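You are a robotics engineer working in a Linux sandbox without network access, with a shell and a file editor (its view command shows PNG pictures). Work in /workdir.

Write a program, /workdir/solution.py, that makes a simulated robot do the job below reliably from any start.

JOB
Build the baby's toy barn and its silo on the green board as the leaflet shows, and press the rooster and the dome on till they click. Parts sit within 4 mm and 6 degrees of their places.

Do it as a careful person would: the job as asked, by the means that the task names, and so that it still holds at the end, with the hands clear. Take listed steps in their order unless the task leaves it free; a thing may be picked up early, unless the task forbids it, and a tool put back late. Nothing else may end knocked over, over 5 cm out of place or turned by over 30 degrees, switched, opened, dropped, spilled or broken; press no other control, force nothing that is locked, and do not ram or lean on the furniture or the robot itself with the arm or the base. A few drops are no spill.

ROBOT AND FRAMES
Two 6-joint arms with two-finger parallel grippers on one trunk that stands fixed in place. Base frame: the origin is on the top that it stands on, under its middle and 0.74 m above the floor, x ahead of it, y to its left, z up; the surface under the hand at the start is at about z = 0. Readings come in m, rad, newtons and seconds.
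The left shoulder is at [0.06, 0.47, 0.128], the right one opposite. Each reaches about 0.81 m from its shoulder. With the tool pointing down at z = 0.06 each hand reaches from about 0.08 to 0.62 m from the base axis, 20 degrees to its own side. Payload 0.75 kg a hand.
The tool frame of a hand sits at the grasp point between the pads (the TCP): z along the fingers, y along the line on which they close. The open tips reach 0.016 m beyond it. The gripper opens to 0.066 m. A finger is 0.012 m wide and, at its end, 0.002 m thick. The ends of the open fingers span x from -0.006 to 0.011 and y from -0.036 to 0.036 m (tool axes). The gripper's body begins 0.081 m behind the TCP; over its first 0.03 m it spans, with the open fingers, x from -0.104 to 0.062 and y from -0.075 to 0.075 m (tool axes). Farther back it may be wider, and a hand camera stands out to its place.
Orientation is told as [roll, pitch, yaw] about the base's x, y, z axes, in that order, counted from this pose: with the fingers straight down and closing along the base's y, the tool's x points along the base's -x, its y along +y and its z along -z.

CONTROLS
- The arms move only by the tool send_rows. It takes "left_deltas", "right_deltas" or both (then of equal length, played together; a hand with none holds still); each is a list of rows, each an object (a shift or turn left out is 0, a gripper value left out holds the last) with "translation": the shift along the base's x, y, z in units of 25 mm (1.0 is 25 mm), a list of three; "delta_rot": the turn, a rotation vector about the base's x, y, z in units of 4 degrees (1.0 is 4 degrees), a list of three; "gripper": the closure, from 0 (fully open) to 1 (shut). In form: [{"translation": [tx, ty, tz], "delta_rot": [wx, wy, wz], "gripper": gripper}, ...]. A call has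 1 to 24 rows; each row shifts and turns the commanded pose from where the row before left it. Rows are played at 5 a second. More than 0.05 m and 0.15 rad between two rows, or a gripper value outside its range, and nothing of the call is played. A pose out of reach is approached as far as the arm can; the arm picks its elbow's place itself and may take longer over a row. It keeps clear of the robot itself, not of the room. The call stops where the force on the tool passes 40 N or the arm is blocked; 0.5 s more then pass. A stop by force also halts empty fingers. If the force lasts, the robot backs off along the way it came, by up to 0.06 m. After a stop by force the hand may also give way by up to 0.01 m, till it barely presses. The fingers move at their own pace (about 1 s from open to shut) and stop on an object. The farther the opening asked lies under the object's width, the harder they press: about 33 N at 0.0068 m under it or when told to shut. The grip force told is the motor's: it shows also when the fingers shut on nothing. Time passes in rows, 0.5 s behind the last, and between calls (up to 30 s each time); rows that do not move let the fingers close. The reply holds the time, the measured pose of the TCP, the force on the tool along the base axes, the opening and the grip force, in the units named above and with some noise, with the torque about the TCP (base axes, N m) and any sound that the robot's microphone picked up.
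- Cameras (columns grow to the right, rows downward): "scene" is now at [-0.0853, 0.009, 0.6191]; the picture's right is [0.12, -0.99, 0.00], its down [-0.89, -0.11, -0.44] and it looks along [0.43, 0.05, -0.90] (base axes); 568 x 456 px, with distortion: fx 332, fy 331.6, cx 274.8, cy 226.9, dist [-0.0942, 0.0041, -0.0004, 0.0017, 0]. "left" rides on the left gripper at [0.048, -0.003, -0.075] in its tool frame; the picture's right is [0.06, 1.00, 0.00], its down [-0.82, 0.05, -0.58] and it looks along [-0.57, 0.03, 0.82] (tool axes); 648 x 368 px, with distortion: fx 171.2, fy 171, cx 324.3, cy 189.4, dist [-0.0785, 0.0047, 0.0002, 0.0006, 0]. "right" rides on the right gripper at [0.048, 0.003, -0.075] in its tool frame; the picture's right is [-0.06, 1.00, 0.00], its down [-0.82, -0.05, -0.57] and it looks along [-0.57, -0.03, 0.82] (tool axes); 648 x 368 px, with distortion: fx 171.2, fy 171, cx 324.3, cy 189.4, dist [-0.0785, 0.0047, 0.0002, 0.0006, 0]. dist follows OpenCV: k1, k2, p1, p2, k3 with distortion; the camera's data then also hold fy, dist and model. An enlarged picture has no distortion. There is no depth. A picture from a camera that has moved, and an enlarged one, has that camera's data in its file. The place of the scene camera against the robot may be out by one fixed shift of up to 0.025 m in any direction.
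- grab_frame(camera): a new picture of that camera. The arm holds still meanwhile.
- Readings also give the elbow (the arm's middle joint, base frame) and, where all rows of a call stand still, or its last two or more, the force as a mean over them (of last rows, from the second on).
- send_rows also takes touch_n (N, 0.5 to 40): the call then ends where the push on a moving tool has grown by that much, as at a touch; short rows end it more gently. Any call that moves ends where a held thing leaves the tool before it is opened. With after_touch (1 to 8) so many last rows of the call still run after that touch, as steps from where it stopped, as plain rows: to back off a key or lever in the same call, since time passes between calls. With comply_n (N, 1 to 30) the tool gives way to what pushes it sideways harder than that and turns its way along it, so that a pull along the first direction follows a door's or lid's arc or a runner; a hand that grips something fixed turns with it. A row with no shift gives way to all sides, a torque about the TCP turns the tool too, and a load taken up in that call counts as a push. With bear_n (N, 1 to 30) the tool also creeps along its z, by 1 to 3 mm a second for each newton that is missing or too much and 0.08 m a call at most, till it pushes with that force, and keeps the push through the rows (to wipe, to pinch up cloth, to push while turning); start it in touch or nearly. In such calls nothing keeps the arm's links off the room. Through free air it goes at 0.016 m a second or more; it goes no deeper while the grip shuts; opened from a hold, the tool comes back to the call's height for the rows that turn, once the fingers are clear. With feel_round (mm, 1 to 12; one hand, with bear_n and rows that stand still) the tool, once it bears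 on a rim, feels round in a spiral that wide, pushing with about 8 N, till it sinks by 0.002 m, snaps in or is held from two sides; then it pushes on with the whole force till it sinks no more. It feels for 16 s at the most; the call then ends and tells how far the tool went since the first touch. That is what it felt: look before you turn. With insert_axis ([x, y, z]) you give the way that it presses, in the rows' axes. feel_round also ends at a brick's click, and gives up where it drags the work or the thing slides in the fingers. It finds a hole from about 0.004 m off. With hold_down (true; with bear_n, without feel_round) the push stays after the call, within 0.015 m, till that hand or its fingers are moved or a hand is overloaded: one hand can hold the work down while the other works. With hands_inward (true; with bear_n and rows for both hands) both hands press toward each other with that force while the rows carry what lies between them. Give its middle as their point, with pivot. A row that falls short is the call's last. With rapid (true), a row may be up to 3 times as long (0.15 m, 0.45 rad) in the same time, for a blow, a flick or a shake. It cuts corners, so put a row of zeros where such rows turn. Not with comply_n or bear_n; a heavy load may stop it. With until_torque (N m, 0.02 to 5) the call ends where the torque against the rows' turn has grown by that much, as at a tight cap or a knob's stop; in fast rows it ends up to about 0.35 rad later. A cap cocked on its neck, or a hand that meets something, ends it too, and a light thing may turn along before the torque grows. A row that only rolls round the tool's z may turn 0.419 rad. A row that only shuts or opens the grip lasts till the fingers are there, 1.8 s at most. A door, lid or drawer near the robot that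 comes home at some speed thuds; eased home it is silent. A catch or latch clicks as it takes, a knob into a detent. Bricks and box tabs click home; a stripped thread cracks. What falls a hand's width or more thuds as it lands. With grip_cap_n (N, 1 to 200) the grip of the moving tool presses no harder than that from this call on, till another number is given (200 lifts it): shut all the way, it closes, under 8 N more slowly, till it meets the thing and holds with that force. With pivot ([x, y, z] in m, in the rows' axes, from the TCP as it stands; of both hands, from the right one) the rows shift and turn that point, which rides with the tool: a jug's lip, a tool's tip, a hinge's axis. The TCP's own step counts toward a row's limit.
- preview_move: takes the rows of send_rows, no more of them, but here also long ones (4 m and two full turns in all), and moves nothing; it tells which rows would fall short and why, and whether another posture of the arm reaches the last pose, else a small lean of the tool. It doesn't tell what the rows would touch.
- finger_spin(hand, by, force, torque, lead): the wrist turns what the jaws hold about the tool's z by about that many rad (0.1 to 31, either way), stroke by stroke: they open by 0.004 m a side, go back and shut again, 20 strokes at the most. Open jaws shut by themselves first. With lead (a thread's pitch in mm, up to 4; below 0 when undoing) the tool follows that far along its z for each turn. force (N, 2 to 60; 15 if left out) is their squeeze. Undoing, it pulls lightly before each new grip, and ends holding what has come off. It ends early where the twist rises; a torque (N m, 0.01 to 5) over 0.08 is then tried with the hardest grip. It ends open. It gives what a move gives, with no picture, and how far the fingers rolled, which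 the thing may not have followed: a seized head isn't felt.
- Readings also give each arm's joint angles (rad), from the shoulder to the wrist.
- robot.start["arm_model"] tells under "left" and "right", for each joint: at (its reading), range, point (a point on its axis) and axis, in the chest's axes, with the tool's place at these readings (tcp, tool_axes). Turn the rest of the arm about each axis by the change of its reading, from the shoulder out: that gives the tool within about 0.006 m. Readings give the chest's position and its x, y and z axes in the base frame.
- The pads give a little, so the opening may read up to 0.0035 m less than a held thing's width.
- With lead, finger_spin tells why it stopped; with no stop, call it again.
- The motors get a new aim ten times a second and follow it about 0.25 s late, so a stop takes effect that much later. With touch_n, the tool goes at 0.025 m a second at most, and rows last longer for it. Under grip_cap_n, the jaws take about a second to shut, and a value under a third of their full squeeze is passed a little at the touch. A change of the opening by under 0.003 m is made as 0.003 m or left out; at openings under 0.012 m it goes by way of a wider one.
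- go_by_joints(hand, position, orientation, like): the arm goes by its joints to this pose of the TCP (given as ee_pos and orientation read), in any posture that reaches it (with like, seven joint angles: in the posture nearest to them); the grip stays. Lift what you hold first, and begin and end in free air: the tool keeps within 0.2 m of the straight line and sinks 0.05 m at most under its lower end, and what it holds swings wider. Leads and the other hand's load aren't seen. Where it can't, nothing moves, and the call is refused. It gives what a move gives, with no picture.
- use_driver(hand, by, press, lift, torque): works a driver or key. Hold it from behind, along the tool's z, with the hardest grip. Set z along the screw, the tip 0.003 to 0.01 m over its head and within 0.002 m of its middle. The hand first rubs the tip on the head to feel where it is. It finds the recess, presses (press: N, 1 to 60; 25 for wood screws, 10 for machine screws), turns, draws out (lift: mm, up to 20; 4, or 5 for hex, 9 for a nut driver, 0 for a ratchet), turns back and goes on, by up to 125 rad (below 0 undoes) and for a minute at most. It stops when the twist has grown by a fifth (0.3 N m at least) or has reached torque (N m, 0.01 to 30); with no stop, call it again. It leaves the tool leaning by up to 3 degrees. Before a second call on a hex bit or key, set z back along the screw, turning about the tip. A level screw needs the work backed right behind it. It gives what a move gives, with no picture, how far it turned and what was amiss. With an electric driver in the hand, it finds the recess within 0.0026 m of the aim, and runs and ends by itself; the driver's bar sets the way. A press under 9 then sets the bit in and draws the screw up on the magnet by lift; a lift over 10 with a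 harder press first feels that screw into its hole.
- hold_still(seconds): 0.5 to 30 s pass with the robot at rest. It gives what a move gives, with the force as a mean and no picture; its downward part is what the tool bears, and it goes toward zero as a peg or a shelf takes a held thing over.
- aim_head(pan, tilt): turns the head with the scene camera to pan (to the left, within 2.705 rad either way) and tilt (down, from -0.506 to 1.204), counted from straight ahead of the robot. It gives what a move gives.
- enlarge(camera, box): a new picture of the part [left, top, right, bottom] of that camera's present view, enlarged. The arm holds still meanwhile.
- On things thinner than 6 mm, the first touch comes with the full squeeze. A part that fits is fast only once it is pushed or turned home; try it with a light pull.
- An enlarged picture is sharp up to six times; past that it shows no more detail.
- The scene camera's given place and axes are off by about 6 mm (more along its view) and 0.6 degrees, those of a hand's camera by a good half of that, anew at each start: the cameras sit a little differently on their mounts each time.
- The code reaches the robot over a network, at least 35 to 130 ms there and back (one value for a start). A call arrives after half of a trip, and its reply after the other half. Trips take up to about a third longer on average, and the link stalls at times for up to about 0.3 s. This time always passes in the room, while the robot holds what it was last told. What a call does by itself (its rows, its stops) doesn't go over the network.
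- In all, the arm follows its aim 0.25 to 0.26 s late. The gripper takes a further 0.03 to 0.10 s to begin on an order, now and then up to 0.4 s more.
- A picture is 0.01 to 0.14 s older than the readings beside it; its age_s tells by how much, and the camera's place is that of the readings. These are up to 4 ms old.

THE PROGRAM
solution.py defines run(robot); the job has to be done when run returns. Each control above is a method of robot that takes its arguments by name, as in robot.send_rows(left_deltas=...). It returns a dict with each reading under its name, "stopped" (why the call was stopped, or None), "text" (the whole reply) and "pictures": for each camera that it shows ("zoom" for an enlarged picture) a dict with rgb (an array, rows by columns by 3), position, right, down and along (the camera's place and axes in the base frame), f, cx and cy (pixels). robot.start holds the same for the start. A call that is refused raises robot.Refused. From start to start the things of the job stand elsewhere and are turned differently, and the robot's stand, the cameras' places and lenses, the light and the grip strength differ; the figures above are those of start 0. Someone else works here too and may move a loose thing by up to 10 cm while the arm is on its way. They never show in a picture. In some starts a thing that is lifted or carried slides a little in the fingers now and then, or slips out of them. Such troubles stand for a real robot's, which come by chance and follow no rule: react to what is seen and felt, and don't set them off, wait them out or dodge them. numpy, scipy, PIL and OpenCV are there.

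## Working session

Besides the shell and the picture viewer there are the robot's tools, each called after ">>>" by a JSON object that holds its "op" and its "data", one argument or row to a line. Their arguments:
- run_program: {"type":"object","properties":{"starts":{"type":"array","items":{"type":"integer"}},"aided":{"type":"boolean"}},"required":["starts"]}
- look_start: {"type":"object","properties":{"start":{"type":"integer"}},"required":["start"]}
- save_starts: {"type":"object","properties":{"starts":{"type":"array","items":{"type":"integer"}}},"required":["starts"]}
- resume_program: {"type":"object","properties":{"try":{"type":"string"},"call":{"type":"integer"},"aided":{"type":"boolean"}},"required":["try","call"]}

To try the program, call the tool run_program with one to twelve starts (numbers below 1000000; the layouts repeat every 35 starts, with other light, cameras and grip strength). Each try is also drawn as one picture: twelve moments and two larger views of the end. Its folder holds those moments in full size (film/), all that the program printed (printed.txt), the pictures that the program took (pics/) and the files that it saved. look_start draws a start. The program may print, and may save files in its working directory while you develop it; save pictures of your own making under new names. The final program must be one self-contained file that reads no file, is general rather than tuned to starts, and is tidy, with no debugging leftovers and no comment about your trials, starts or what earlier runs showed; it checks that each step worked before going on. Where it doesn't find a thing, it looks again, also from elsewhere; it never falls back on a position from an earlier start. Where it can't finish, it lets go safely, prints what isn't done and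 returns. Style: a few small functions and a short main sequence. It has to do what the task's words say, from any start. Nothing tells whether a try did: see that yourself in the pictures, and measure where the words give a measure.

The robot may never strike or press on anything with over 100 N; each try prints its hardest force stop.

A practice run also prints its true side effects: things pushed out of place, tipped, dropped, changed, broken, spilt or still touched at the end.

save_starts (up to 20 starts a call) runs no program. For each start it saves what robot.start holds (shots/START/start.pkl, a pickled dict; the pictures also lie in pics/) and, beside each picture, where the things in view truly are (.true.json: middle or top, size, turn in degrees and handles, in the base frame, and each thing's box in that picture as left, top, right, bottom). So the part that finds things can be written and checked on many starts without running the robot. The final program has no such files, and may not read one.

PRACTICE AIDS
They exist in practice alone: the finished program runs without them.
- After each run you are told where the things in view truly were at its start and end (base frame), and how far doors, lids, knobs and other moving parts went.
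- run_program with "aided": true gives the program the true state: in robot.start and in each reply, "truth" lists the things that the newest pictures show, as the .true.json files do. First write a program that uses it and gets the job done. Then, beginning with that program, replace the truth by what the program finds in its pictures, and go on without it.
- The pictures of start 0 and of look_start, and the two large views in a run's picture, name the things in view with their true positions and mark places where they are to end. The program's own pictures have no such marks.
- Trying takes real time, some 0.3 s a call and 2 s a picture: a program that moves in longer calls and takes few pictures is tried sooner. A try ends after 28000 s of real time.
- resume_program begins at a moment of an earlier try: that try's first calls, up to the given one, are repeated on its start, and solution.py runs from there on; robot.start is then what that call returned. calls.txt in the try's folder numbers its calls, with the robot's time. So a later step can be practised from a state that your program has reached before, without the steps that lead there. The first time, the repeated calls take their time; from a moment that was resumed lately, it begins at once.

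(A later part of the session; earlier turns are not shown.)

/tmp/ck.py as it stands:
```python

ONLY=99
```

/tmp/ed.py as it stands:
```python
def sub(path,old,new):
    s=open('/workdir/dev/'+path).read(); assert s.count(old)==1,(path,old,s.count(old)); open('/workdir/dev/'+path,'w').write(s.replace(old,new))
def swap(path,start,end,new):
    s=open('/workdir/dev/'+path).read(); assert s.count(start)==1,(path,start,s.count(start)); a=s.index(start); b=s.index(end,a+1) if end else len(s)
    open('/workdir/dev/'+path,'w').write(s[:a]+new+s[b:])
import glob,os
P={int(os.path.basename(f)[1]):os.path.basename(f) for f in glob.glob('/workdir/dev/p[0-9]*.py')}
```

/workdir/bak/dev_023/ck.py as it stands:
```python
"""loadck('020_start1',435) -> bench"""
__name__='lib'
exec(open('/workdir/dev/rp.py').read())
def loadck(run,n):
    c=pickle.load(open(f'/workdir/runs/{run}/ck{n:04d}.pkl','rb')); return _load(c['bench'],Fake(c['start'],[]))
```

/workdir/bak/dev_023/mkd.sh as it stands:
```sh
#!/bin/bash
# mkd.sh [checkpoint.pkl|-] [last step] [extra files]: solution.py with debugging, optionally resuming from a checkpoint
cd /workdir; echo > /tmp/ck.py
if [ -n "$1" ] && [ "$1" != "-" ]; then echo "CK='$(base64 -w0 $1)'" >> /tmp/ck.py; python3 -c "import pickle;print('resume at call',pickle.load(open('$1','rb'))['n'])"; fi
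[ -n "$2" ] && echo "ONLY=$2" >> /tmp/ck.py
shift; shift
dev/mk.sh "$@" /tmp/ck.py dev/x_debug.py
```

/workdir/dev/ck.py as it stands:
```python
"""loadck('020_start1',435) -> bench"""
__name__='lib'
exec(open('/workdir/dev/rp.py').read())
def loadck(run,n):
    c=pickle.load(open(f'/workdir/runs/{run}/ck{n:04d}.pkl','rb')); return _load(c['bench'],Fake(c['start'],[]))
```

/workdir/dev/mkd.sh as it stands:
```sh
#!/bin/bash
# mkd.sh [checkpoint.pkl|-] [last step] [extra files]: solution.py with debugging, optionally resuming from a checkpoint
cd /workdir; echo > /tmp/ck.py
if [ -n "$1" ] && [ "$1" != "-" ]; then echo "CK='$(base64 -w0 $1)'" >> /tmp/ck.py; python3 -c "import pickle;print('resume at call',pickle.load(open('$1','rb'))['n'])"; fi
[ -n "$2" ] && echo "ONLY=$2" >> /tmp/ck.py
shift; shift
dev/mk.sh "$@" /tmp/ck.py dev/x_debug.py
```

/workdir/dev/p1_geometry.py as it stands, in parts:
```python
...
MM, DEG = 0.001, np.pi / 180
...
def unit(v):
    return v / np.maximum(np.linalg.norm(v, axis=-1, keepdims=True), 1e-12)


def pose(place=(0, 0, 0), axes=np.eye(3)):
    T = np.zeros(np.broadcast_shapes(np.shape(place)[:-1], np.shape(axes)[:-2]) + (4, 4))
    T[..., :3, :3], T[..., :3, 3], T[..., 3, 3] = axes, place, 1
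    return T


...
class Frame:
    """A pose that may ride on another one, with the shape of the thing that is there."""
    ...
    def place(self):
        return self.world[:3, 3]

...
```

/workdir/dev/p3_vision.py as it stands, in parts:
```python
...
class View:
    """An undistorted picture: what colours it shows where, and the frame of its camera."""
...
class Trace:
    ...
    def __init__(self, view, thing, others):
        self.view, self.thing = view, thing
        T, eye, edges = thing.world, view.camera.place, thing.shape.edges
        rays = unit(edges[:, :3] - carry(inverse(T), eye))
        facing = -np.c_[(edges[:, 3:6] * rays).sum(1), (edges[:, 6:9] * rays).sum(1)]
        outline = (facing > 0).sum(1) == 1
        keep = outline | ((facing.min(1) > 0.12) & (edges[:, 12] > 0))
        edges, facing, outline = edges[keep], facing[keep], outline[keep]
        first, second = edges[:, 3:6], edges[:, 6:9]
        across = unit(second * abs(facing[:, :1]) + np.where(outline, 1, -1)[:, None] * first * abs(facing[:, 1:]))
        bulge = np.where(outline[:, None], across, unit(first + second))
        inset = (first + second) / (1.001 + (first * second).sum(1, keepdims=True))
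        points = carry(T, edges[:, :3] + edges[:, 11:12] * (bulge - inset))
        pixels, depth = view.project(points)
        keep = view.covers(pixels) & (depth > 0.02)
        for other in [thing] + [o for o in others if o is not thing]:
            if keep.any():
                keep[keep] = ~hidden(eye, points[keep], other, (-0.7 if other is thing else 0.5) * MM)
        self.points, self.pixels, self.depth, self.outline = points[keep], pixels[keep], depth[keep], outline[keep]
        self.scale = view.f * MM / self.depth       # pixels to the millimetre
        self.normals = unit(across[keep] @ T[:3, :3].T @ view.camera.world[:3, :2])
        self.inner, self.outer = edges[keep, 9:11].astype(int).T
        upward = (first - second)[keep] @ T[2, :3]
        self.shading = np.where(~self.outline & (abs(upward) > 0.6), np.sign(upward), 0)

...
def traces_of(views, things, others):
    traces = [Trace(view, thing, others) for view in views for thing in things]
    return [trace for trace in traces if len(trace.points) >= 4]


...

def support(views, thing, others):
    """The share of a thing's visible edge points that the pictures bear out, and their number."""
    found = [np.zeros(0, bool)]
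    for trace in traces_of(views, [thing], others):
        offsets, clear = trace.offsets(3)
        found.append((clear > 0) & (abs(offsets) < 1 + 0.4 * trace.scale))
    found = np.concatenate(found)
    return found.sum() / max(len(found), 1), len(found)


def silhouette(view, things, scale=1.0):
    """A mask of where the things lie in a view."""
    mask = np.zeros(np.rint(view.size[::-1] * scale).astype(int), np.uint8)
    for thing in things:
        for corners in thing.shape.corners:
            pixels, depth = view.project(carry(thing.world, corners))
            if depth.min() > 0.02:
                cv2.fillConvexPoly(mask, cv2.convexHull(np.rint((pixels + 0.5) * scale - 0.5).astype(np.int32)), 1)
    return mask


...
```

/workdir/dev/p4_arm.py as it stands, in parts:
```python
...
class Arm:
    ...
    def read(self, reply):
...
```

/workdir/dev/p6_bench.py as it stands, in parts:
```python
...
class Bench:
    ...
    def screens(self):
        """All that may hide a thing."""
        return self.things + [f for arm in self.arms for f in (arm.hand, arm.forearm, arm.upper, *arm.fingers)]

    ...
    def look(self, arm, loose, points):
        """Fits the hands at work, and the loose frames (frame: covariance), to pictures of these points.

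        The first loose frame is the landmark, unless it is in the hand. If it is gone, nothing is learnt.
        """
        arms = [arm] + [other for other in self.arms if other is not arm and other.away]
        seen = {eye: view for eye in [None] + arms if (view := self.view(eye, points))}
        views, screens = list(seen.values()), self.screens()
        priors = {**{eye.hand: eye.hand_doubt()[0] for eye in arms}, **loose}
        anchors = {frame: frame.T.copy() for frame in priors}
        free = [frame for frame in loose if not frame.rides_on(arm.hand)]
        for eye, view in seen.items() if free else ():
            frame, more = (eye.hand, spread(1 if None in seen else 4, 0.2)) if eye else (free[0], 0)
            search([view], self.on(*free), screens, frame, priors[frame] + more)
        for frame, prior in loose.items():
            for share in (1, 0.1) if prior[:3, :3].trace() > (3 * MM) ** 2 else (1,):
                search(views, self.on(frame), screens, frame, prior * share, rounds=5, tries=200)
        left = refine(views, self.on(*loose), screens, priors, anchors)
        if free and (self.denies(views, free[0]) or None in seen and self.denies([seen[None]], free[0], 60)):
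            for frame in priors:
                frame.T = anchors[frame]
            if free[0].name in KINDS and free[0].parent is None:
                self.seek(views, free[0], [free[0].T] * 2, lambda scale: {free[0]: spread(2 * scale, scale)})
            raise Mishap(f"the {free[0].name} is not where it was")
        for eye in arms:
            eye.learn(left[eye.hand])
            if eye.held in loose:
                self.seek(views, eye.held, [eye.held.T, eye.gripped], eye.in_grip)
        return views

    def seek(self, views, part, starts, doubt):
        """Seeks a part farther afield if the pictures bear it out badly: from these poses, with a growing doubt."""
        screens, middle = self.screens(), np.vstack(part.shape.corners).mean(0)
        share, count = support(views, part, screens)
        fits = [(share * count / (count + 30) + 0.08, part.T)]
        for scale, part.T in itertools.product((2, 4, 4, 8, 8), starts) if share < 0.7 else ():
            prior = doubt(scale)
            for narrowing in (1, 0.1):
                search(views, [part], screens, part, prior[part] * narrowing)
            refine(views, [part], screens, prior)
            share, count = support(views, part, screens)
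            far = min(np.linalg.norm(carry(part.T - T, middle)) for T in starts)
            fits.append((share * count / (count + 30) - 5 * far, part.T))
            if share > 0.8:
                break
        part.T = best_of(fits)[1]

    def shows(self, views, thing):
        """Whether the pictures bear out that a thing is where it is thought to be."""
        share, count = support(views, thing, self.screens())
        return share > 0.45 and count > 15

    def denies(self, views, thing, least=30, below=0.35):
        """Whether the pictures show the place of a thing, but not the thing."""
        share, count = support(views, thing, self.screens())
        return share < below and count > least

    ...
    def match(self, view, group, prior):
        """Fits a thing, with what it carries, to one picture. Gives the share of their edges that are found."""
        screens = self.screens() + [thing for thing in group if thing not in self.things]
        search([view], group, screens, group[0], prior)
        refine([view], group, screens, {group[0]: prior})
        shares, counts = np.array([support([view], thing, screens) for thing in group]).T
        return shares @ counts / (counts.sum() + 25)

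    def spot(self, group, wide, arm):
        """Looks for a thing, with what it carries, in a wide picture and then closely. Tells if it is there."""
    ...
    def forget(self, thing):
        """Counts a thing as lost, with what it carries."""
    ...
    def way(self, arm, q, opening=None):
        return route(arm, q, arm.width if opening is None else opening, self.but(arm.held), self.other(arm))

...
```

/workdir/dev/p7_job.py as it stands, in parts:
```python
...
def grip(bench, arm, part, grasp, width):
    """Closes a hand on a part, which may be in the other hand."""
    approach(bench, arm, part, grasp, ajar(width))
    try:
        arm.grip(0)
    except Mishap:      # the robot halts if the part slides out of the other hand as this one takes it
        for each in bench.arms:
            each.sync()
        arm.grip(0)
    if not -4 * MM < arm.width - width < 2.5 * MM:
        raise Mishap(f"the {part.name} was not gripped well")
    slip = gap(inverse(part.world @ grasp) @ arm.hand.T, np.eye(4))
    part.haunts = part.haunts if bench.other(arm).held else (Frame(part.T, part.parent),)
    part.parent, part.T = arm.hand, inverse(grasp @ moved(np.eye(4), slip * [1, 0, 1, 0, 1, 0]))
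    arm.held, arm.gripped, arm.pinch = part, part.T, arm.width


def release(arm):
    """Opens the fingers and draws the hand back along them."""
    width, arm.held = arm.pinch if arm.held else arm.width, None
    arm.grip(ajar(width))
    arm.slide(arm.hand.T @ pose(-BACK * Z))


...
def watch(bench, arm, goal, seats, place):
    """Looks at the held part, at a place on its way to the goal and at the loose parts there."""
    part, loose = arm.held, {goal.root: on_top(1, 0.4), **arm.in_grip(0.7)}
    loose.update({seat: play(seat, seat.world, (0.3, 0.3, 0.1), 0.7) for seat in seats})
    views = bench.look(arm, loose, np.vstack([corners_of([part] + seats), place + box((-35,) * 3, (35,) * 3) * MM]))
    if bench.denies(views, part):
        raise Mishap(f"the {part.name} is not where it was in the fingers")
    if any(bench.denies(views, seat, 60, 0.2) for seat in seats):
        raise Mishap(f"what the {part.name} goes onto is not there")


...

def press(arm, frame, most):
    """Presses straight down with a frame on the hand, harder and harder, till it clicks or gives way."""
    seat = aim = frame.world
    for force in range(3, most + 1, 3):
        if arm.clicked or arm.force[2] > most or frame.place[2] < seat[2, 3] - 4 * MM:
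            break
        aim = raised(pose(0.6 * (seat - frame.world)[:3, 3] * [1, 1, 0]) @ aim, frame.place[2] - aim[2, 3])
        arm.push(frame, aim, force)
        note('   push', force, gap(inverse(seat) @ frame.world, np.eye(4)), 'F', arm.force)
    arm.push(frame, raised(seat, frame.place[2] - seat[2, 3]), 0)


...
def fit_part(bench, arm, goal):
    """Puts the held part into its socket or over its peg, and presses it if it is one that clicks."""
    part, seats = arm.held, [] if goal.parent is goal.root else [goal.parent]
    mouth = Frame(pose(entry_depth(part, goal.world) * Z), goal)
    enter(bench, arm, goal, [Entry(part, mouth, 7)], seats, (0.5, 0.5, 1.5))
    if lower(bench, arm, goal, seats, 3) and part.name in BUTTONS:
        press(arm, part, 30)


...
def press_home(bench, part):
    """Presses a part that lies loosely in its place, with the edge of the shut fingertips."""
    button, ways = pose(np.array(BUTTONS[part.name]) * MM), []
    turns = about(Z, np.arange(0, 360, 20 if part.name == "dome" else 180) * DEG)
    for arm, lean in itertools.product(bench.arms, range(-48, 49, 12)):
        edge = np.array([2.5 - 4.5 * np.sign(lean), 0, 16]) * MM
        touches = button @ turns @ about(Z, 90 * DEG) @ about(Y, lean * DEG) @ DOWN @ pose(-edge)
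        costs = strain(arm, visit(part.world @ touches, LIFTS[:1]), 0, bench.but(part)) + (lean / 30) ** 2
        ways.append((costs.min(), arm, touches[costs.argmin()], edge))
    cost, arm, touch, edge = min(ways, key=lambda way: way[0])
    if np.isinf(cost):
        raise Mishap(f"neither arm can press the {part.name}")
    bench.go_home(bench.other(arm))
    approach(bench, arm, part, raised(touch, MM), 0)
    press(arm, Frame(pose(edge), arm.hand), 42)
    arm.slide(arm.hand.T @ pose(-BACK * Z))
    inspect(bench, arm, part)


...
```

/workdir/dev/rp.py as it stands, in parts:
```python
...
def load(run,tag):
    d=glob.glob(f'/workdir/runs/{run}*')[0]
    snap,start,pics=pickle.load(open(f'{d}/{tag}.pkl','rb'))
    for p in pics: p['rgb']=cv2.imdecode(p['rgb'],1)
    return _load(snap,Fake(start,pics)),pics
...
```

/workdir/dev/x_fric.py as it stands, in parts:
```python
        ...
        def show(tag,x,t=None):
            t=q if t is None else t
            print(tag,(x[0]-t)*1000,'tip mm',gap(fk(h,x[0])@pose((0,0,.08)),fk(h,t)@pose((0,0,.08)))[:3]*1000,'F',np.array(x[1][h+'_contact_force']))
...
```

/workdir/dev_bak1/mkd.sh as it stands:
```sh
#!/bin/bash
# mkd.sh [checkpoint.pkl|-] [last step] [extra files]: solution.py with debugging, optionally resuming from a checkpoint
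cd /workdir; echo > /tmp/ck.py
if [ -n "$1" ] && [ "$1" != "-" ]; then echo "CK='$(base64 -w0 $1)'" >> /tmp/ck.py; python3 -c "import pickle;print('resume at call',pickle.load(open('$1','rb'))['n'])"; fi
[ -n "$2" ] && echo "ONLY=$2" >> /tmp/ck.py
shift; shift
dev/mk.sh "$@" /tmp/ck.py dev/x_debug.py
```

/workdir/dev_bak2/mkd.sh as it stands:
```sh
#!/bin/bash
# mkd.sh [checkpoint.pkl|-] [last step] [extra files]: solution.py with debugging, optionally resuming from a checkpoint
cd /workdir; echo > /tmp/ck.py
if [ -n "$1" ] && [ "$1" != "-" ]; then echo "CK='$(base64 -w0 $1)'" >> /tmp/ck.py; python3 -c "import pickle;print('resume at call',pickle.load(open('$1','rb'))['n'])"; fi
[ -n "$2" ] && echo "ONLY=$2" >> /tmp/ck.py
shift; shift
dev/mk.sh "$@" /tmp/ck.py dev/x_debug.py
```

```bash
cd /workdir; for s in 128 133 135; do echo "#### $s"; grep -nE -B3 -A5 'STOPPED' runs/038_start$s/log.txt | cut -c1-250; done; echo; grep -nE '====|Mishap|LEG|^S0[2-9]|^S1' runs/038_start128/log.txt | cut -c1-130 | head -60
```

```text
#### 128
99-L042 c168 t220 l hand[0.1 -0. -0.3 0. -0.1 0. ] holde[-0.  0.1 -0.  0.1 -0. -0. ]0.99/162,1.00/115 post[0.1 -0.1 0.  0. -0. -0.6]1.00/216,0.93/134
100-     settle 0 x-1.2
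101-L043 c173 t227 l hand[0. -0.2 0.4 0.  0.1 -0. ] post[-0.1 0.1 0.1 0.1 -0.2 0.2]0.99/206,0.89/153
102:  STOPPED c174 t232.5 stopped in row 22 (left hand): the held thing left the tool; the commanded pose is now the measured one | left_ee_pos: [0.1789, -0.0208, 0.1402] left_contact_force: [-0.9, -1.2, 2.3] left_width: 0.0 left_joint angles: [1.339
103-Mishap: the left arm was stopped: stopped in row 22 (left hand): the held thing left the tool; the commanded pose is now the measured one
104-==== RECOVER call 174 t232
105-   travel off 13.0
106-S044 c189 post True [117.2  19.    2.3] yaw 50.2 up 0.97 pics 2 None
107-==== STEP 4 post call 191 t246
#### 133
89-L037 c158 t198 l hand[-0.1 -0.1 0.1 -0.1 -0.1 0.1] holde[-0. -0.  0.1 -0.  0. -0. ]0.99/174,1.00/97 post[-0.7 0.3 0.1 0.1 0.3 0.3]0.99/234,0.88/219
90-     settle 0 y-0.6
91-L038 c163 t204 l hand[-0.4 -0.1 0.3 -0.  0.1 -0.1] post[-0.2 0.6 -0.1 -0.4 -0.1 -0. ]0.93/234,0.89/167
92:  STOPPED c164 t207.3 stopped in row 6 (left hand): the held thing left the tool; the commanded pose is now the measured one | left_ee_pos: [0.3885, 0.3587, 0.1784] left_contact_force: [-0.3, 0.0, -0.4] left_width: 0.0 left_joint angles: [0.342, 0
93-Mishap: the left arm was stopped: stopped in row 6 (left hand): the held thing left the tool; the commanded pose is now the measured one
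94-==== RECOVER call 164 t207
95-   travel off 4.9
96-S039 c179 post True [336.2 544.6  11.2] yaw 82.2 up -0.00 pics 1 None
97-==== STEP 3 post call 181 t220
#### 135
392-L147 c694 t951 l hand[0.3 1.3 -1.1 0.1 0. -0.1] drum[-0.8 -0.6 -0.3 0.  0. -0.1]0.57/99,1.00/72
393-L148 c697 t953 l hand[-0.1 0.2 0.2 0.1 -0. -0. ] drum[0.1 0. -0.1 -0.1 -0.  0. ]0.52/82,1.00/72
394-     settle 3 y1.4 z2.2 z2.1 z1.1
395:  STOPPED c703 t962.3 stopped in row 6 (left hand): the held thing left the tool; the commanded pose is now the measured one | left_ee_pos: [0.1296, 0.0149, 0.0824] left_contact_force: [1.1, -3.6, 1.5] left_width: 0.0 left_joint angles: [1.37, 0.
396-Mishap: the left arm was stopped: stopped in row 6 (left hand): the held thing left the tool; the commanded pose is now the measured one
397-==== RECOVER call 703 t962
398-   travel off 12.6
399-S149 c712 drum True [151.2  20.5  -1.9] yaw -0.9 up 1.00 pics 1 None
400-==== STEP 12 drum call 714 t975

29:==== STEP 1 post call 54 t73
30:LEG post left cost 0.0 spot False axis [ 0.  0. -1.] [ 0.   2.5 86. ]
50:==== STEP 2 post call 89 t112
51:LEG post left cost 0.0 spot False axis [ 0.  0. -1.] [ 0.   2.5 86. ]
72:==== STEP 3 post call 124 t158
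73:LEG post left cost 0.1 spot False axis [-0.  -0.2 -1. ] [ 0.   3.3 85.4]
94:==== STEP 4 post call 161 t206
95:LEG post left cost 0.0 spot False axis [ 0.  0. -1.] [ 2.5  0.  86. ]
103:Mishap: the left arm was stopped: stopped in row 22 (left hand): the held thing left the tool; the commanded pose is now the m
104:==== RECOVER call 174 t232
106:S044 c189 post True [117.2  19.    2.3] yaw 50.2 up 0.97 pics 2 None
107:==== STEP 4 post call 191 t246
108:LEG post left cost 0.1 spot False axis [-0.2  0.  -1. ] [ 3.3  0.  85.4]
113:Mishap: the post was not gripped well
114:==== RECOVER call 199 t258
134:==== STEP 4 post call 242 t319
135:LEG post left cost 0.6 spot False axis [ 0.   0.4 -0.9] [-0.  -3.9 84.6]
140:Mishap: the post was not gripped well
141:==== RECOVER call 252 t333
143:==== STEP 4 post call 268 t347
144:LEG post left cost 2.7 spot False axis [-0.4  0.  -0.9] [ 3.9  0.  84.6]
149:Mishap: the post was not gripped well
150:==== RECOVER call 276 t359
152:==== STEP 4 post call 293 t375
153:LEG post left cost 3.1 spot False axis [-0.7  0.  -0.7] [ 1.3 -0.  86.5]
158:Mishap: the post was not gripped well
159:==== RECOVER call 303 t389
161:==== STEP 4 post call 319 t404
162:LEG post left cost 2.3 spot False axis [-0.6  0.  -0.8] [ 0.3 -0.  86.7]
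166:Mishap: the post is not where it was
167:==== RECOVER call 325 t412
187:==== STEP 4 post call 369 t482
188:LEG post right cost 2.5 spot False axis [-0.2  0.  -1. ] [ 3.3  0.  85.4]
191:Mishap: the post is not where it was
192:==== RECOVER call 372 t487
194:==== STEP 4 post call 388 t505
195:LEG post right cost 5.0 spot False axis [ 0.   0.4 -0.9] [-0.  -3.9 84.6]
200:Mishap: the post was not gripped well
201:==== RECOVER call 396 t518
203:==== STEP 4 post call 413 t535
204:LEG post right cost 6.0 spot False axis [ 0.   0.4 -0.9] [-0.  -3.9 84.6]
209:Mishap: the post was not gripped well
210:==== RECOVER call 421 t547
212:==== STEP 4 post call 437 t562
213:LEG post right cost 4.9 spot False axis [ 0.   0.2 -1. ] [-0.  -3.3 51.4]
217:Mishap: the post is not where it was
218:==== RECOVER call 443 t570
220:S078 c460 post True [ 66.1 -35.1   8.8] yaw 139.2 up -0.00 pics 1 None
239:==== STEP 4 post call 491 t647
240:LEG post right cost 7.9 spot False axis [0.  1.  0.1] [-0.  -3.7 45.1]
269:==== STEP 5 window wall call 553 t722
270:LEG window wall left cost 0.6 spot False axis [-0.2  0.  -1. ] [ 3.1  0.  72.4]
302:==== STEP 6 end wall call 613 t799
303:LEG end wall left cost 0.7 spot False axis [ 0.  0. -1.] [ 2.5  0.  73. ]
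335:==== STEP 7 end wall call 676 t880
336:LEG end wall left cost 2.1 spot False axis [-0.4  0.  -0.9] [-1.1  0.  73.8]
372:==== STEP 8 door wall call 737 t961
373:LEG door wall left cost 0.2 spot False axis [ 0.2  0.  -1. ] [ 1.8  0.  73.5]
413:==== STEP 9 roof call 804 t1042
414:LEG roof right cost 0.3 spot False axis [ 0.4  0.  -0.9] [-1.   0.  83.3]
```

```bash
cd /workdir && awk '/STEP 10 rooster/{f=1} f' runs/038_start130/log.txt | grep -E '====|Mishap|LEG|push|SOUND|PLACED|lower|^S[0-9]|HAND' | cut -c1-150
```

```text
==== STEP 10 rooster call 553 t699
LEG rooster right cost 9.2 spot True axis [ 0.  -1.  -0.1] [-0.  10.7  9.6]
HANDOVER direct inf pass 1.2
LEG rooster right cost 1.2 spot False axis [ 0.  0. -1.] [-2.5  0.  37. ]
Mishap: the rooster is not where it was
==== RECOVER call 596 t774
==== STEP 10 rooster call 607 t789
LEG rooster right cost 1.9 spot False axis [ 0.4  0.  -0.9] [-1.8  0.  37.2]
   lower [ 0.4  0.2  6.  -1.2 -0.4 -0.2] F [-0.7 -4.  -0.3]
   lower [ 0.5  0.5  1.7  0.3 -0.1  0.1] F [0.3 4.7 4.7]
   push 3 [ 0.7 -0.8 -0.1 -0.2 -0.1  0.2] F [-0.9 -1.1  3.8]
   push 6 [ 1.2 -0.3 -0.1 -0.1 -0.2  0.4] F [-2.4 -1.7  4.7]
   push 9 [ 2.   0.4 -0.1 -0.1 -0.4  0.7] F [-2.4 -1.3  6.1]
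   push 12 [ 2.3  0.7 -0.1 -0.1 -0.6  0.8] F [-1.2 -0.3  8.5]
   push 15 [ 2.5  1.1 -0.2 -0.2 -0.7  1.3] F [-1.5 -2.1  8.6]
   push 18 [ 2.2  1.2 -0.2 -0.3 -0.8  1.5] F [-1.4 -1.  10.6]
   push 21 [ 2.2  1.3 -0.3 -0.3 -0.9  1.6] F [-2.1  0.3 12.9]
   push 24 [ 2.5  1.6 -0.4 -0.4 -1.3  2. ] F [-2.3  0.5 18. ]
   push 27 [ 2.4  1.6 -0.4 -0.4 -1.4  2. ] F [-2.1  0.1 16. ]
   push 30 [ 2.3  1.3 -0.6 -0.2 -1.5  2.5] F [-1.4  1.4 17.9]
PLACED rooster [ 0.7  0.2  1.6  0.  -0.7  1.1]
Mishap: the rooster is not home yet
==== RECOVER call 655 t851
==== STEP 10 rooster call 693 t919
   push 3 [-0.4 -1.3 -0.   0.1 -0.2 -0.6] F [-1.   1.9  7.2]
   push 6 [-0.3 -1.6 -0.   0.2 -0.2 -0.6] F [-2.5 -2.5  4.8]
   push 9 [-0.5 -2.4 -0.1  0.7 -0.  -0.8] F [-2.4 -0.1  9.8]
   push 12 [-0.8 -2.6 -0.1  0.7 -0.2 -0.9] F [-2.1  0.6 10.7]
   push 15 [-1.  -3.5  0.   1.3 -0.3 -1.3] F [-0.6  3.  14.9]
   push 18 [-1.  -3.5  0.1  1.3 -0.3 -1.3] F [-0.8  2.3 14.4]
   push 21 [-1.1 -4.5  0.3  2.1 -0.6 -1.6] F [-0.9  1.9 16.5]
   push 24 [-0.8 -3.3  0.7  2.4 -0.5 -2.1] F [-0.4  2.3 16.6]
  SOUND c709 heard: snap
   push 27 [-0.4 -2.3  1.   2.7 -0.5 -2.1] F [-1.8  1.2 16.3]
PLACED rooster [-0.1  0.2  0.8  0.2 -0.6  2.9]
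==== STEP 11 drum call 713 t939
LEG drum right cost 0.7 spot False axis [-0.5 -0.4 -0.8] [ 1.6  1.3 41.1]
   lower [ -0.1   0.2 101.6  -0.8  -0.5   0.3] F [-2.7 -1.6 -0.4]
   lower [ 0.1  0.3 75.7 -0.2 -0.   0. ] F [0.8 1.2 1.7]
   lower [ 0.6 -0.5 49.  -0.1  0.1 -0.2] F [2.  0.2 1.7]
   lower [ 0.2  0.5 24.6  0.  -0.  -0. ] F [-1.1 -1.9  3. ]
   lower [ 0.   0.5 -0.2  0.1  0.   0.1] F [2.2 0.2 7.8]
PLACED drum [-0.2  0.5 -0.3  0.1 -0.   0.3]
==== STEP 12 drum call 763 t1004
LEG drum right cost 0.2 spot False axis [-0.2  0.1 -1. ] [ 3.7 -1.3 40.3]
   lower [-0.2 -0.5 50.9 -0.9  0.7  0.1] F [-3.5 -3.7 -1.1]
   lower [ 0.2  0.1 24.7  0.1  0.2  0.1] F [2.8 3.3 2.2]
   lower [ 0.2  0.4 -0.2  0.  -0.   0. ] F [-0.5 -0.3  7.6]
PLACED drum [ 0.2  0.3 -0.1 -0.3 -0.2 -0. ]
==== STEP 13 dome call 809 t1060
LEG dome right cost 2.4 spot False axis [ 0.  0. -1.] [ 1.3  2.2 20. ]
   lower [-0.3 -0.3  5.2 -4.   2.   0.1] F [-4.8 -4.4  0.4]
   lower [-0.3  0.2  1.7  0.2 -0.1 -0.1] F [3.1 3.8 4.8]
   push 3 [ 0.2 -0.2 -0.4  0.1 -0.1  0.6] F [-2.2 -0.8  7.4]
   push 6 [ 0.2 -0.2 -0.5  0.  -0.1  1.1] F [-5.4 -1.  13.9]
   push 9 [ 0.3 -0.5 -0.5  0.  -0.3  1.4] F [-8.1 -3.3 14.3]
   push 12 [ 0.3 -0.5 -0.5 -0.  -0.4  1.5] F [-11.5  -6.   13.1]
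   push 15 [ 0.7  0.3 -1.   0.1 -0.6  2.1] F [-10.7  -5.2  15.1]
   push 18 [ 1.2  0.9 -1.8  0.3 -1.   2.2] F [-12.9  -4.3  15.2]
   push 21 [ 1.3  1.1 -2.   0.3 -1.   2.4] F [-11.4  -2.5  15.7]
   push 24 [ 2.   2.3 -3.4  0.6 -1.4  2.8] F [-11.6  -1.3  16.8]
   push 27 [ 2.3  2.8 -4.6  0.7 -1.6  3.5] F [-10.9  -0.1  17.7]
PLACED dome [-0.5 -0.3  1.6 -0.1 -0.4 -0. ]
Mishap: the dome is not home yet
==== RECOVER call 854 t1115
==== STEP 13 dome call 862 t1129
   push 3 [ 1.5  1.4  2.3 -0.2 -0.  -0.4] F [-1.5 -1.7  0.9]
   push 6 [ 2.9  0.8  3.4 -0.1  0.2 -0.4] F [-2.1 -0.9  4.8]
   push 9 [ 3.9  0.2  3.7 -0.2  0.8 -1. ] F [-0.3  0.5 14.4]
   push 12 [ 3.3  0.7  3.9 -0.1  1.  -1. ] F [ 0.4  2.3 15.6]
   push 15 [ 3.4  0.9  4.  -0.2  1.4 -1.4] F [-0.1  2.5 16.6]
PLACED dome [ -0.7  -0.2   1.6  -0.1  -0.5 -19.9]
Mishap: the dome is not home yet
==== RECOVER call 880 t1152
==== STEP 13 dome call 916 t1232
   push 3 [-0.7 -0.5  2.2  0.2 -0.3 -0. ] F [0.4 1.1 2.4]
   push 6 [-0.6 -0.1  4.2  0.3 -0.3 -0. ] F [-1.3 -0.7  7. ]
PLACED dome [ -0.   -0.3   1.3  -0.5  -0.3 -19.8]
Mishap: the dome is not home yet
==== RECOVER call 929 t1247
==== STEP 13 dome call 936 t1257
   push 3 [ 0.6  0.1  2.5 -0.2  0.2  0. ] F [0.6 0.2 2.8]
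   push 6 [ 0.5 -0.   3.8 -0.3  0.2  0. ] F [-1.1  1.1 10.1]
   push 9 [ 0.3 -0.3  4.2 -0.1  0.4  0. ] F [ 0.2  1.3 15.6]
PLACED dome [  0.1  -0.4   1.1  -0.5  -0.6 -19.8]
Mishap: the dome is not home yet
==== RECOVER call 950 t1273
==== STEP 13 dome call 958 t1285
   push 3 [-0.  -0.6  2.7  0.3  0.1  0.1] F [ 0.5 -0.1  2.9]
   push 6 [ 0.1 -0.4  3.3  0.3  0.1 -0.4] F [ 0.   0.1 11.1]
   push 9 [ 0.1 -0.3  3.4  0.3  0.1 -0.4] F [-1.3  0.  15.1]
   push 12 [ 0.   0.   3.8  0.1  0.  -0.5] F [-3.8 -3.6 15.1]
  SOUND c971 heard: snap
   push 15 [-0.1 -0.3  4.6  0.3  0.1 -0.5] F [-3.1 -3.2 18.1]
PLACED dome [ -0.2  -0.4   0.1  -0.2  -0.6 -19.9]
==== RECOVER call 975 t1303
```

```bash
cd /workdir && python3 - <<'E'
import re,glob
for f in sorted(glob.glob('runs/02[68]_*/log.txt')+glob.glob('runs/03[478]_*/log.txt')):
    out=[];cur=None;leg=False;name=None
    for l in open(f):
        if l.startswith('==== STEP'): name=l.split()[3]; leg=False; cur=None; snap=False
        if l.startswith('LEG'): leg=True
        if 'SOUND' in l and 'snap' in l: snap=True
        m=re.match(r'\s+push (\d+) \[([^\]]*)\] F \[([^\]]*)\]',l)
        if m: cur=(int(m[1]),float(m[2].split()[2]),float(m[3].split()[2]))
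        if l.startswith('PLACED') and name in('rooster','dome'):
            out.append(f"{name[0]}{'H' if leg else 'T'}{'+' if snap else '-'}"+(f"{cur[0]}/{cur[2]:.0f}N/{cur[1]:.1f}" if cur else ''))
    if any('-' in o[:3] or 'T' in o for o in out): print(f.split('/')[1],*out)
E
python3 dev/rp.py 038_start128 S044 L045 L046 L060 2>&1 | tail; sed -n 106,113p runs/038_start128/log.txt | cut -c1-220; sed -n 135,140p runs/038_start128/log.txt | cut -c1-220
```

```text
026_start57 rH+18/16N/-1.2 dH-21/15N/-5.9 dT+24/25N/4.6
026_start65 rH+9/12N/-1.7 dH-12/15N/-5.1 dT+18/19N/4.2
028_start68 rH+21/18N/-1.8 dH-15/13N/-8.0 dT+9/18N/2.1
034_start100 rH+21/19N/-1.9 dH-24/23N/-7.6 dT+18/23N/4.0
034_start104 rH+9/11N/-1.4 dH-24/17N/-5.9 dT+15/20N/3.6
037_start113 rH+12/15N/-1.7 dH-21/16N/-4.4 dT+15/15N/1.5
038_start130 rH-30/18N/-0.6 rT+27/16N/1.0 dH-27/18N/-4.6 dT-15/17N/4.0 dT-6/7N/4.2 dT-9/16N/4.2 dT+15/18N/4.6
S044 post True [119.9  21.9   1.4]
L045 hand [ 1.6 -0.3  0.1  0.4  0.8  0.1] post[-6.7 -8.1 -0.7  1.6 -1.6  0.7]0.65/403
L046 hand [ 0.3 -0.7 -0.2 -0.1  0.  -0.1] post[ 2.2  2.4  0.1 -0.1  0.2 -0. ]0.48/304
L060 hand [ 0.   0.3  0.4 -0.  -0.1  0. ] post[ 1.   1.1  0.1 -0.   0.  -0. ]0.54/412
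S044 c189 post True [117.2  19.    2.3] yaw 50.2 up 0.97 pics 2 None
==== STEP 4 post call 191 t246
LEG post left cost 0.1 spot False axis [-0.2  0.  -1. ] [ 3.3  0.  85.4]
   travel off 2.7
L045 c194 t252 l hand[1.7 -0.2 0.1 0.5 0.8 0.2] post[-7.5 -9. -0.6 1.2 -1.2 0.4]0.78/206,0.53/189
L046 c197 t254 l hand[0.2 -0.7 -0.2 -0.1 0. -0.1] post[2.5 2.7 0.1 -0.1 0.1 0.2]0.64/131,0.36/171
     settle 0 x0.5
Mishap: the post was not gripped well
LEG post left cost 0.6 spot False axis [ 0.   0.4 -0.9] [-0.  -3.9 84.6]
   travel off 2.0
L055 c245 t325 l hand[1.  0.2 0.2 -0.1 -0.3 -0.2] post[-4.4 -5.2 -0.4 1.8 -1.4 0.4]0.70/226,0.49/196
L056 c248 t327 l hand[-0.  0.9 0.1 0.1 0. -0. ] post[-1.2 -1.7 -0.1 0.2 -0.2 -0.8]0.70/229,0.39/282
     settle 2 z-2.1 z-1.5 z-1.1
Mishap: the post was not gripped well
```

View /workdir/view/a.jpg

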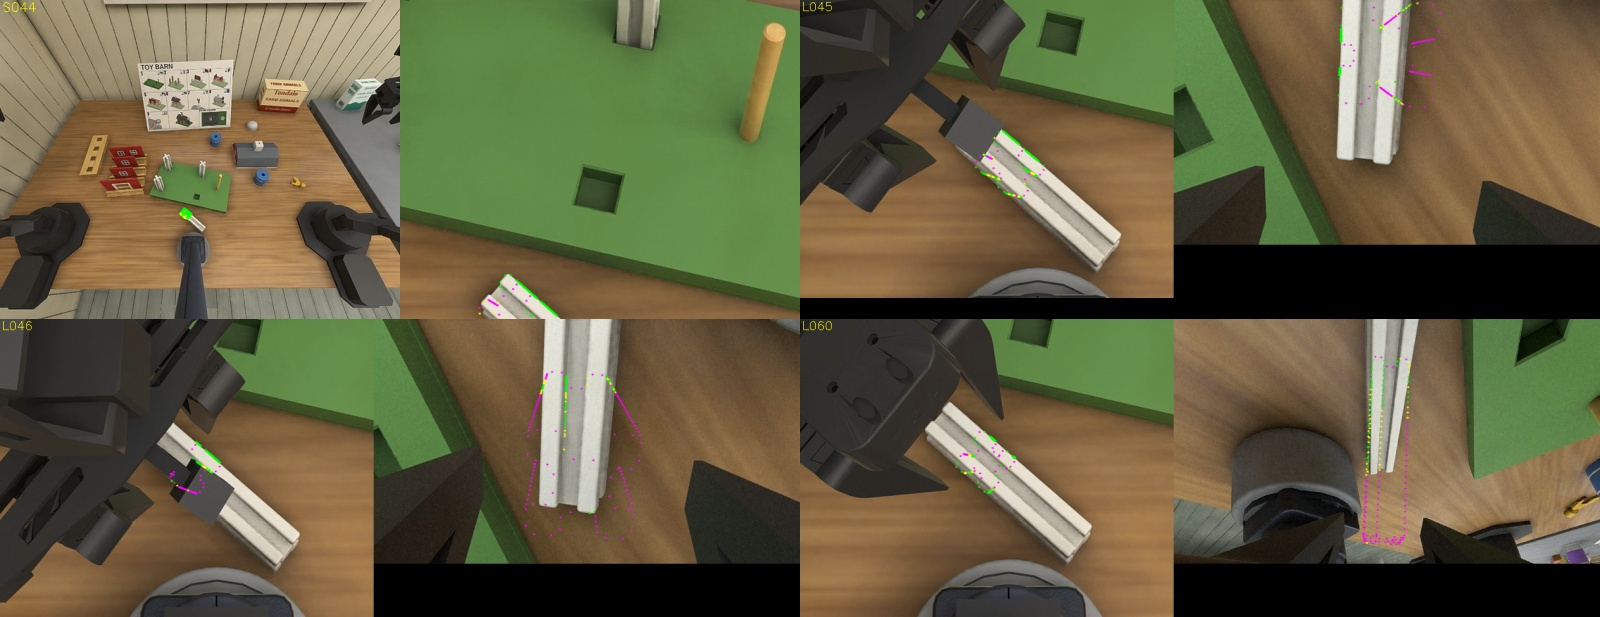

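```bash
cd /workdir && python3 - <<'E'
exec(open('/tmp/ed.py').read())
sub(P[3],"""        upward = (first - second)[keep] @ T[2, :3]
""","""        sideways = np.cross(unit(np.cross(first, second)), rays)[keep]
        self.weights = np.where(edges[keep, 3:6].any(1), np.linalg.norm(sideways, axis=1), 0)      # end-on edges are short
        upward = (first - second)[keep] @ T[2, :3]
""") if False else None
sub(P[3],"""        edges, facing, outline = edges[keep], facing[keep], outline[keep]
""","""        edges, rays, facing, outline = edges[keep], rays[keep], facing[keep], outline[keep]
""")
sub(P[3],"""        upward = (first - second)[keep] @ T[2, :3]
""","""        self.lengths = np.linalg.norm(np.cross(unit(np.cross(first, second)), rays)[keep], axis=1)     # 0 if seen end-on
        upward = (first - second)[keep] @ T[2, :3]
""")
swap(P[3],"def support(views, thing, others):","def silhouette(",'''def support(views, thing, others):
    """The share of a thing's visible edges that the pictures bear out, and how many points' worth they show."""
    found, count = 0, 0
    for trace in traces_of(views, [thing], others):
        offsets, clear = trace.offsets(3)
        found += trace.lengths @ ((clear > 0) & (abs(offsets) < 1 + 0.4 * trace.scale))
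        count += trace.lengths.sum()
    return found / max(count, 1), count


''')
E
cat > dev/w3.py <<'E'
exec(open('/workdir/dev/ck.py').read())
def old(views, thing, others):
    found = [np.zeros(0, bool)]
    for trace in traces_of(views, [thing], others):
        offsets, clear = trace.offsets(3)
        found.append((clear > 0) & (abs(offsets) < 1 + 0.4 * trace.scale))
    found = np.concatenate(found)
    return found.sum() / max(len(found), 1), len(found)
def one(run,tag):
    b,pics=load(run,tag); arm,fs,cs,points=b.args; b.denies=lambda *a: False
    views=b.look(arm,dict(zip(fs,cs)),points); sc=b.screens()
    return [(f.name,*old(views,f,sc),*support(views,f,sc),*old(views[:1],f,sc),*support(views[:1],f,sc),run,tag) for f in fs]
if sys.argv[1]=='false':
    for tag in ('L045','L046','L055','L056','L060'):
        for r in one('038_start128',tag): print(*[round(x,2) if not isinstance(x,str) else x for x in r])
else:
    rng=np.random.default_rng(int(sys.argv[1])); files=[f for f in glob.glob('/workdir/runs/038_*/L*.pkl') if '128' not in f]; rows=[]
    for f in rng.permutation(files)[:260]:
        rows+=one(f.split('/')[-2],f.split('/')[-1][:-4])
    pickle.dump(rows,open(f'/tmp/sup{sys.argv[1]}.pkl','wb'))
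E
python3 dev/w3.py false; python3 dev/rp.py 038_start128 S044; (OMP_NUM_THREADS=1 python3 dev/w3.py 1 & OMP_NUM_THREADS=1 python3 dev/w3.py 2; wait) ; python3 - <<'E'
import pickle,numpy as np
rows=pickle.load(open('/tmp/sup1.pkl','rb'))+pickle.load(open('/tmp/sup2.pkl','rb'))
for n in sorted({r[0] for r in rows}):
    A=np.array([r[1:9] for r in rows if r[0]==n],float)
    print(f'{n:12s}',len(A),'old share',np.percentile(A[:,0],[0,2,50]).round(2),'new',np.percentile(A[:,2],[0,2,50]).round(2),'count old',np.percentile(A[:,1],[0,2,50]).round(),'new',np.percentile(A[:,3],[0,2,50]).round(),'head new min',A[A[:,7]>60,6].min(initial=1).round(2))
E
```

```text
post 0.66 398 0.48 91.79 0.77 207 0.65 49.36 038_start128 L045
post 0.49 302 0.28 94.63 0.65 131 0.46 28.59 038_start128 L046
post 0.62 421 0.42 95.01 0.7 226 0.52 45.92 038_start128 L055
post 0.49 505 0.34 92.43 0.68 229 0.44 46.02 038_start128 L056
post 0.55 412 0.37 185.08 0.71 236 0.55 43.78 038_start128 L060
S044 post False [107.8   8.2   2.4]
board        371 old share [0.   0.69 0.87] new [0.   0.71 0.87] count old [  0.  56. 385.] new [  0.  54. 324.] head new min 0.62
dome         42 old share [0.72 0.82 0.96] new [0.73 0.82 0.96] count old [ 76.  83. 134.] new [ 60.  71. 105.] head new min 1.0
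door wall    62 old share [0.   0.   0.81] new [0.   0.   0.82] count old [  0.   0. 363.] new [  0.   0. 282.] head new min 0.8
drum         69 old share [0.51 0.64 0.84] new [0.47 0.58 0.85] count old [ 72. 111. 323.] new [ 71.  84. 259.] head new min 0.62
end wall     94 old share [0.   0.21 0.79] new [0.   0.22 0.82] count old [  0.  29. 279.] new [  0.  26. 204.] head new min 0.75
holder       25 old share [0.73 0.8  0.97] new [0.75 0.81 0.97] count old [127. 127. 260.] new [114. 114. 225.] head new min 0.87
post         368 old share [0.   0.63 0.9 ] new [0.   0.52 0.9 ] count old [  0.  96. 374.] new [  0.  40. 260.] head new min 0.65
roof         38 old share [0.65 0.67 0.82] new [0.62 0.66 0.82] count old [311. 518. 832.] new [236. 417. 694.] head new min 0.54
rooster      47 old share [0.68 0.69 0.84] new [0.68 0.68 0.85] count old [115. 148. 333.] new [ 94. 111. 250.] head new min 0.69
stand        31 old share [0.77 0.78 0.89] new [0.79 0.81 0.89] count old [370. 395. 860.] new [344. 362. 781.] head new min 0.86
window wall  56 old share [0.   0.06 0.85] new [0.   0.06 0.86] count old [  0.  11. 394.] new [  0.   9. 331.] head new min 0.65
```

```bash
cd /workdir && python3 - <<'E'
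exec(open('/tmp/ed.py').read())
sub(P[3],"""        self.lengths = np.linalg.norm(np.cross(unit(np.cross(first, second)), rays)[keep], axis=1)     # 0 if seen end-on
""","""        self.lengths = np.linalg.norm(np.cross(unit(np.cross(first, second)), rays)[keep], axis=1)      # end-on is 0
""")
sub(P[6],"return shares @ counts / (counts.sum() + 25)","return shares @ counts / (counts.sum() + 18)")
sub(P[6],"fits = [(share * count / (count + 30) + 0.08, part.T)]","fits = [(share * count / (count + 22) + 0.08, part.T)]")
sub(P[6],"fits.append((share * count / (count + 30) - 5 * far, part.T))","fits.append((share * count / (count + 22) - 5 * far, part.T))")
sub(P[6],"return share > 0.45 and count > 15","return share > 0.45 and count > 12")
sub(P[6],"def denies(self, views, thing, least=30, below=0.35):","def denies(self, views, thing, least=24, below=0.35):")
sub(P[6],"self.denies([seen[None]], free[0], 60)","self.denies([seen[None]], free[0], 48)")
sub(P[7],"bench.denies(views, seat, 60, 0.2)","bench.denies(views, seat, 48, 0.2)")
sub(P[7],"""    if not -4 * MM < arm.width - width < 2.5 * MM:
        raise""","""    if not -4 * MM < arm.width - width < 2.5 * MM:
        release(arm)
        if part.parent is None:
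            bench.forget(part)
        raise""")
sub(P[7],'''def press(arm, frame, most):
    """Presses straight down with a frame on the hand, harder and harder, till it clicks or gives way."""
    seat = aim = frame.world
    for force in range(3, most + 1, 3):
        if arm.clicked or arm.force[2] > most or frame.place[2] < seat[2, 3] - 4 * MM:
''','''def press(arm, frame, travel):
    """Presses straight down with a frame on the hand, harder and harder, till it clicks or has gone this far."""
    seat = aim = frame.world
    for force in range(3, 43, 3):
        if arm.clicked or arm.force[2] > 35 or frame.place[2] < seat[2, 3] - travel:
''')
sub(P[7],"press(arm, part, 30)","press(arm, part, 4 * MM)")
sub(P[7],"press(arm, Frame(pose(edge), arm.hand), 42)","press(arm, Frame(pose(edge), arm.hand), 10 * MM)")
E
cat > dev/w4.py <<'E'
# replay successful one-picture spots; print the best match
exec(open('/workdir/dev/ck.py').read())
import re
_b=best_of; last=[0]
def best_of(c):
    r=_b(c); last[0]=r[0]; return r
res={}
for d in sorted(glob.glob(f'/workdir/runs/{sys.argv[1]}*'))[int(sys.argv[2])::2]:
    run=d.split('/')[-1]
    for l in open(d+'/log.txt'):
        m=re.match(r'(S\d+) c\d+ ([a-z ]+) True \[([^\]]*)\].*pics 1 ',l)
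        if not m: continue
        b,pics=load(run,m[1]); group,arm,cam=b.args; b.robot.i=1; last[0]=0
        ok=b.spot(group,View(pics[0],cam),arm); off=np.linalg.norm(group[0].place*1000-np.array(m[3].split(),float))
        res.setdefault(m[2],[]).append(round(float(last[0]),2))
        if not ok or off>6: print(run,m[1],m[2],ok,round(off),flush=True)
for k,v in res.items(): print(k,sorted(v))
E
(OMP_NUM_THREADS=1 python3 dev/w4.py 038 0 > /tmp/a.txt & OMP_NUM_THREADS=1 python3 dev/w4.py 038 1 > /tmp/b.txt; wait); cat /tmp/a.txt /tmp/b.txt
```

```text
board [0.83, 0.89, 0.9, 0.91, 0.91, 0.93]
stand [0.92, 0.92, 0.94, 0.94, 0.95, 0.95]
holder [0.89, 0.95, 0.96, 0.96, 0.97, 0.97]
roof [0.71, 0.74, 0.74, 0.79, 0.81, 0.82, 0.95]
drum [0.55, 0.66, 0.69, 0.7, 0.7, 0.73, 0.76, 0.76, 0.78, 0.78, 0.79, 0.79]
dome [0.7, 0.72, 0.73, 0.75, 0.76, 0.76]
rooster [0.73, 0.77, 0.8, 0.82, 0.82, 0.83]
post [0.92]
board [0.81, 0.85, 0.88, 0.89, 0.91, 0.91]
stand [0.89, 0.9, 0.91, 0.92, 0.93, 0.94]
holder [0.9, 0.92, 0.96, 0.96, 0.97, 0.97]
roof [0.72, 0.75, 0.75, 0.79, 0.89, 0.89, 0.89]
drum [0.57, 0.63, 0.65, 0.71, 0.75, 0.77, 0.77, 0.79, 0.8, 0.81, 0.82, 0.83]
dome [0.64, 0.65, 0.72, 0.74, 0.74, 0.75]
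rooster [0.77, 0.77, 0.8, 0.82, 0.82, 0.83]
post [0.91]
```

```bash
cd /workdir && ls runs/038_start135 | grep -vE '^(L|S|ck)[0-9]' ; cat runs/038_start135/printed.txt | head -5; awk 'length>120 && !/note\(/ {print FILENAME": "FNR}' dev/p[0-9]*.py; dev/mkd.sh - 99; mkdir -p bak/v39; cp dev/p[0-9]*.py bak/v39/; for r in runs/02[0-9]_* runs/01[89]_*; do rm -rf $r/pics; done; du -sh runs
```

```text
calls.txt
film
film.png
log.txt
pics
printed.txt
solution.py
Mishap: the left arm was stopped: stopped in row 6 (left hand): the held thing left the tool; the commanded pose is now the measured one
Done: the barn and its silo stand, and the rooster and the dome have clicked.
2187 solution.py
9.9G	runs
```

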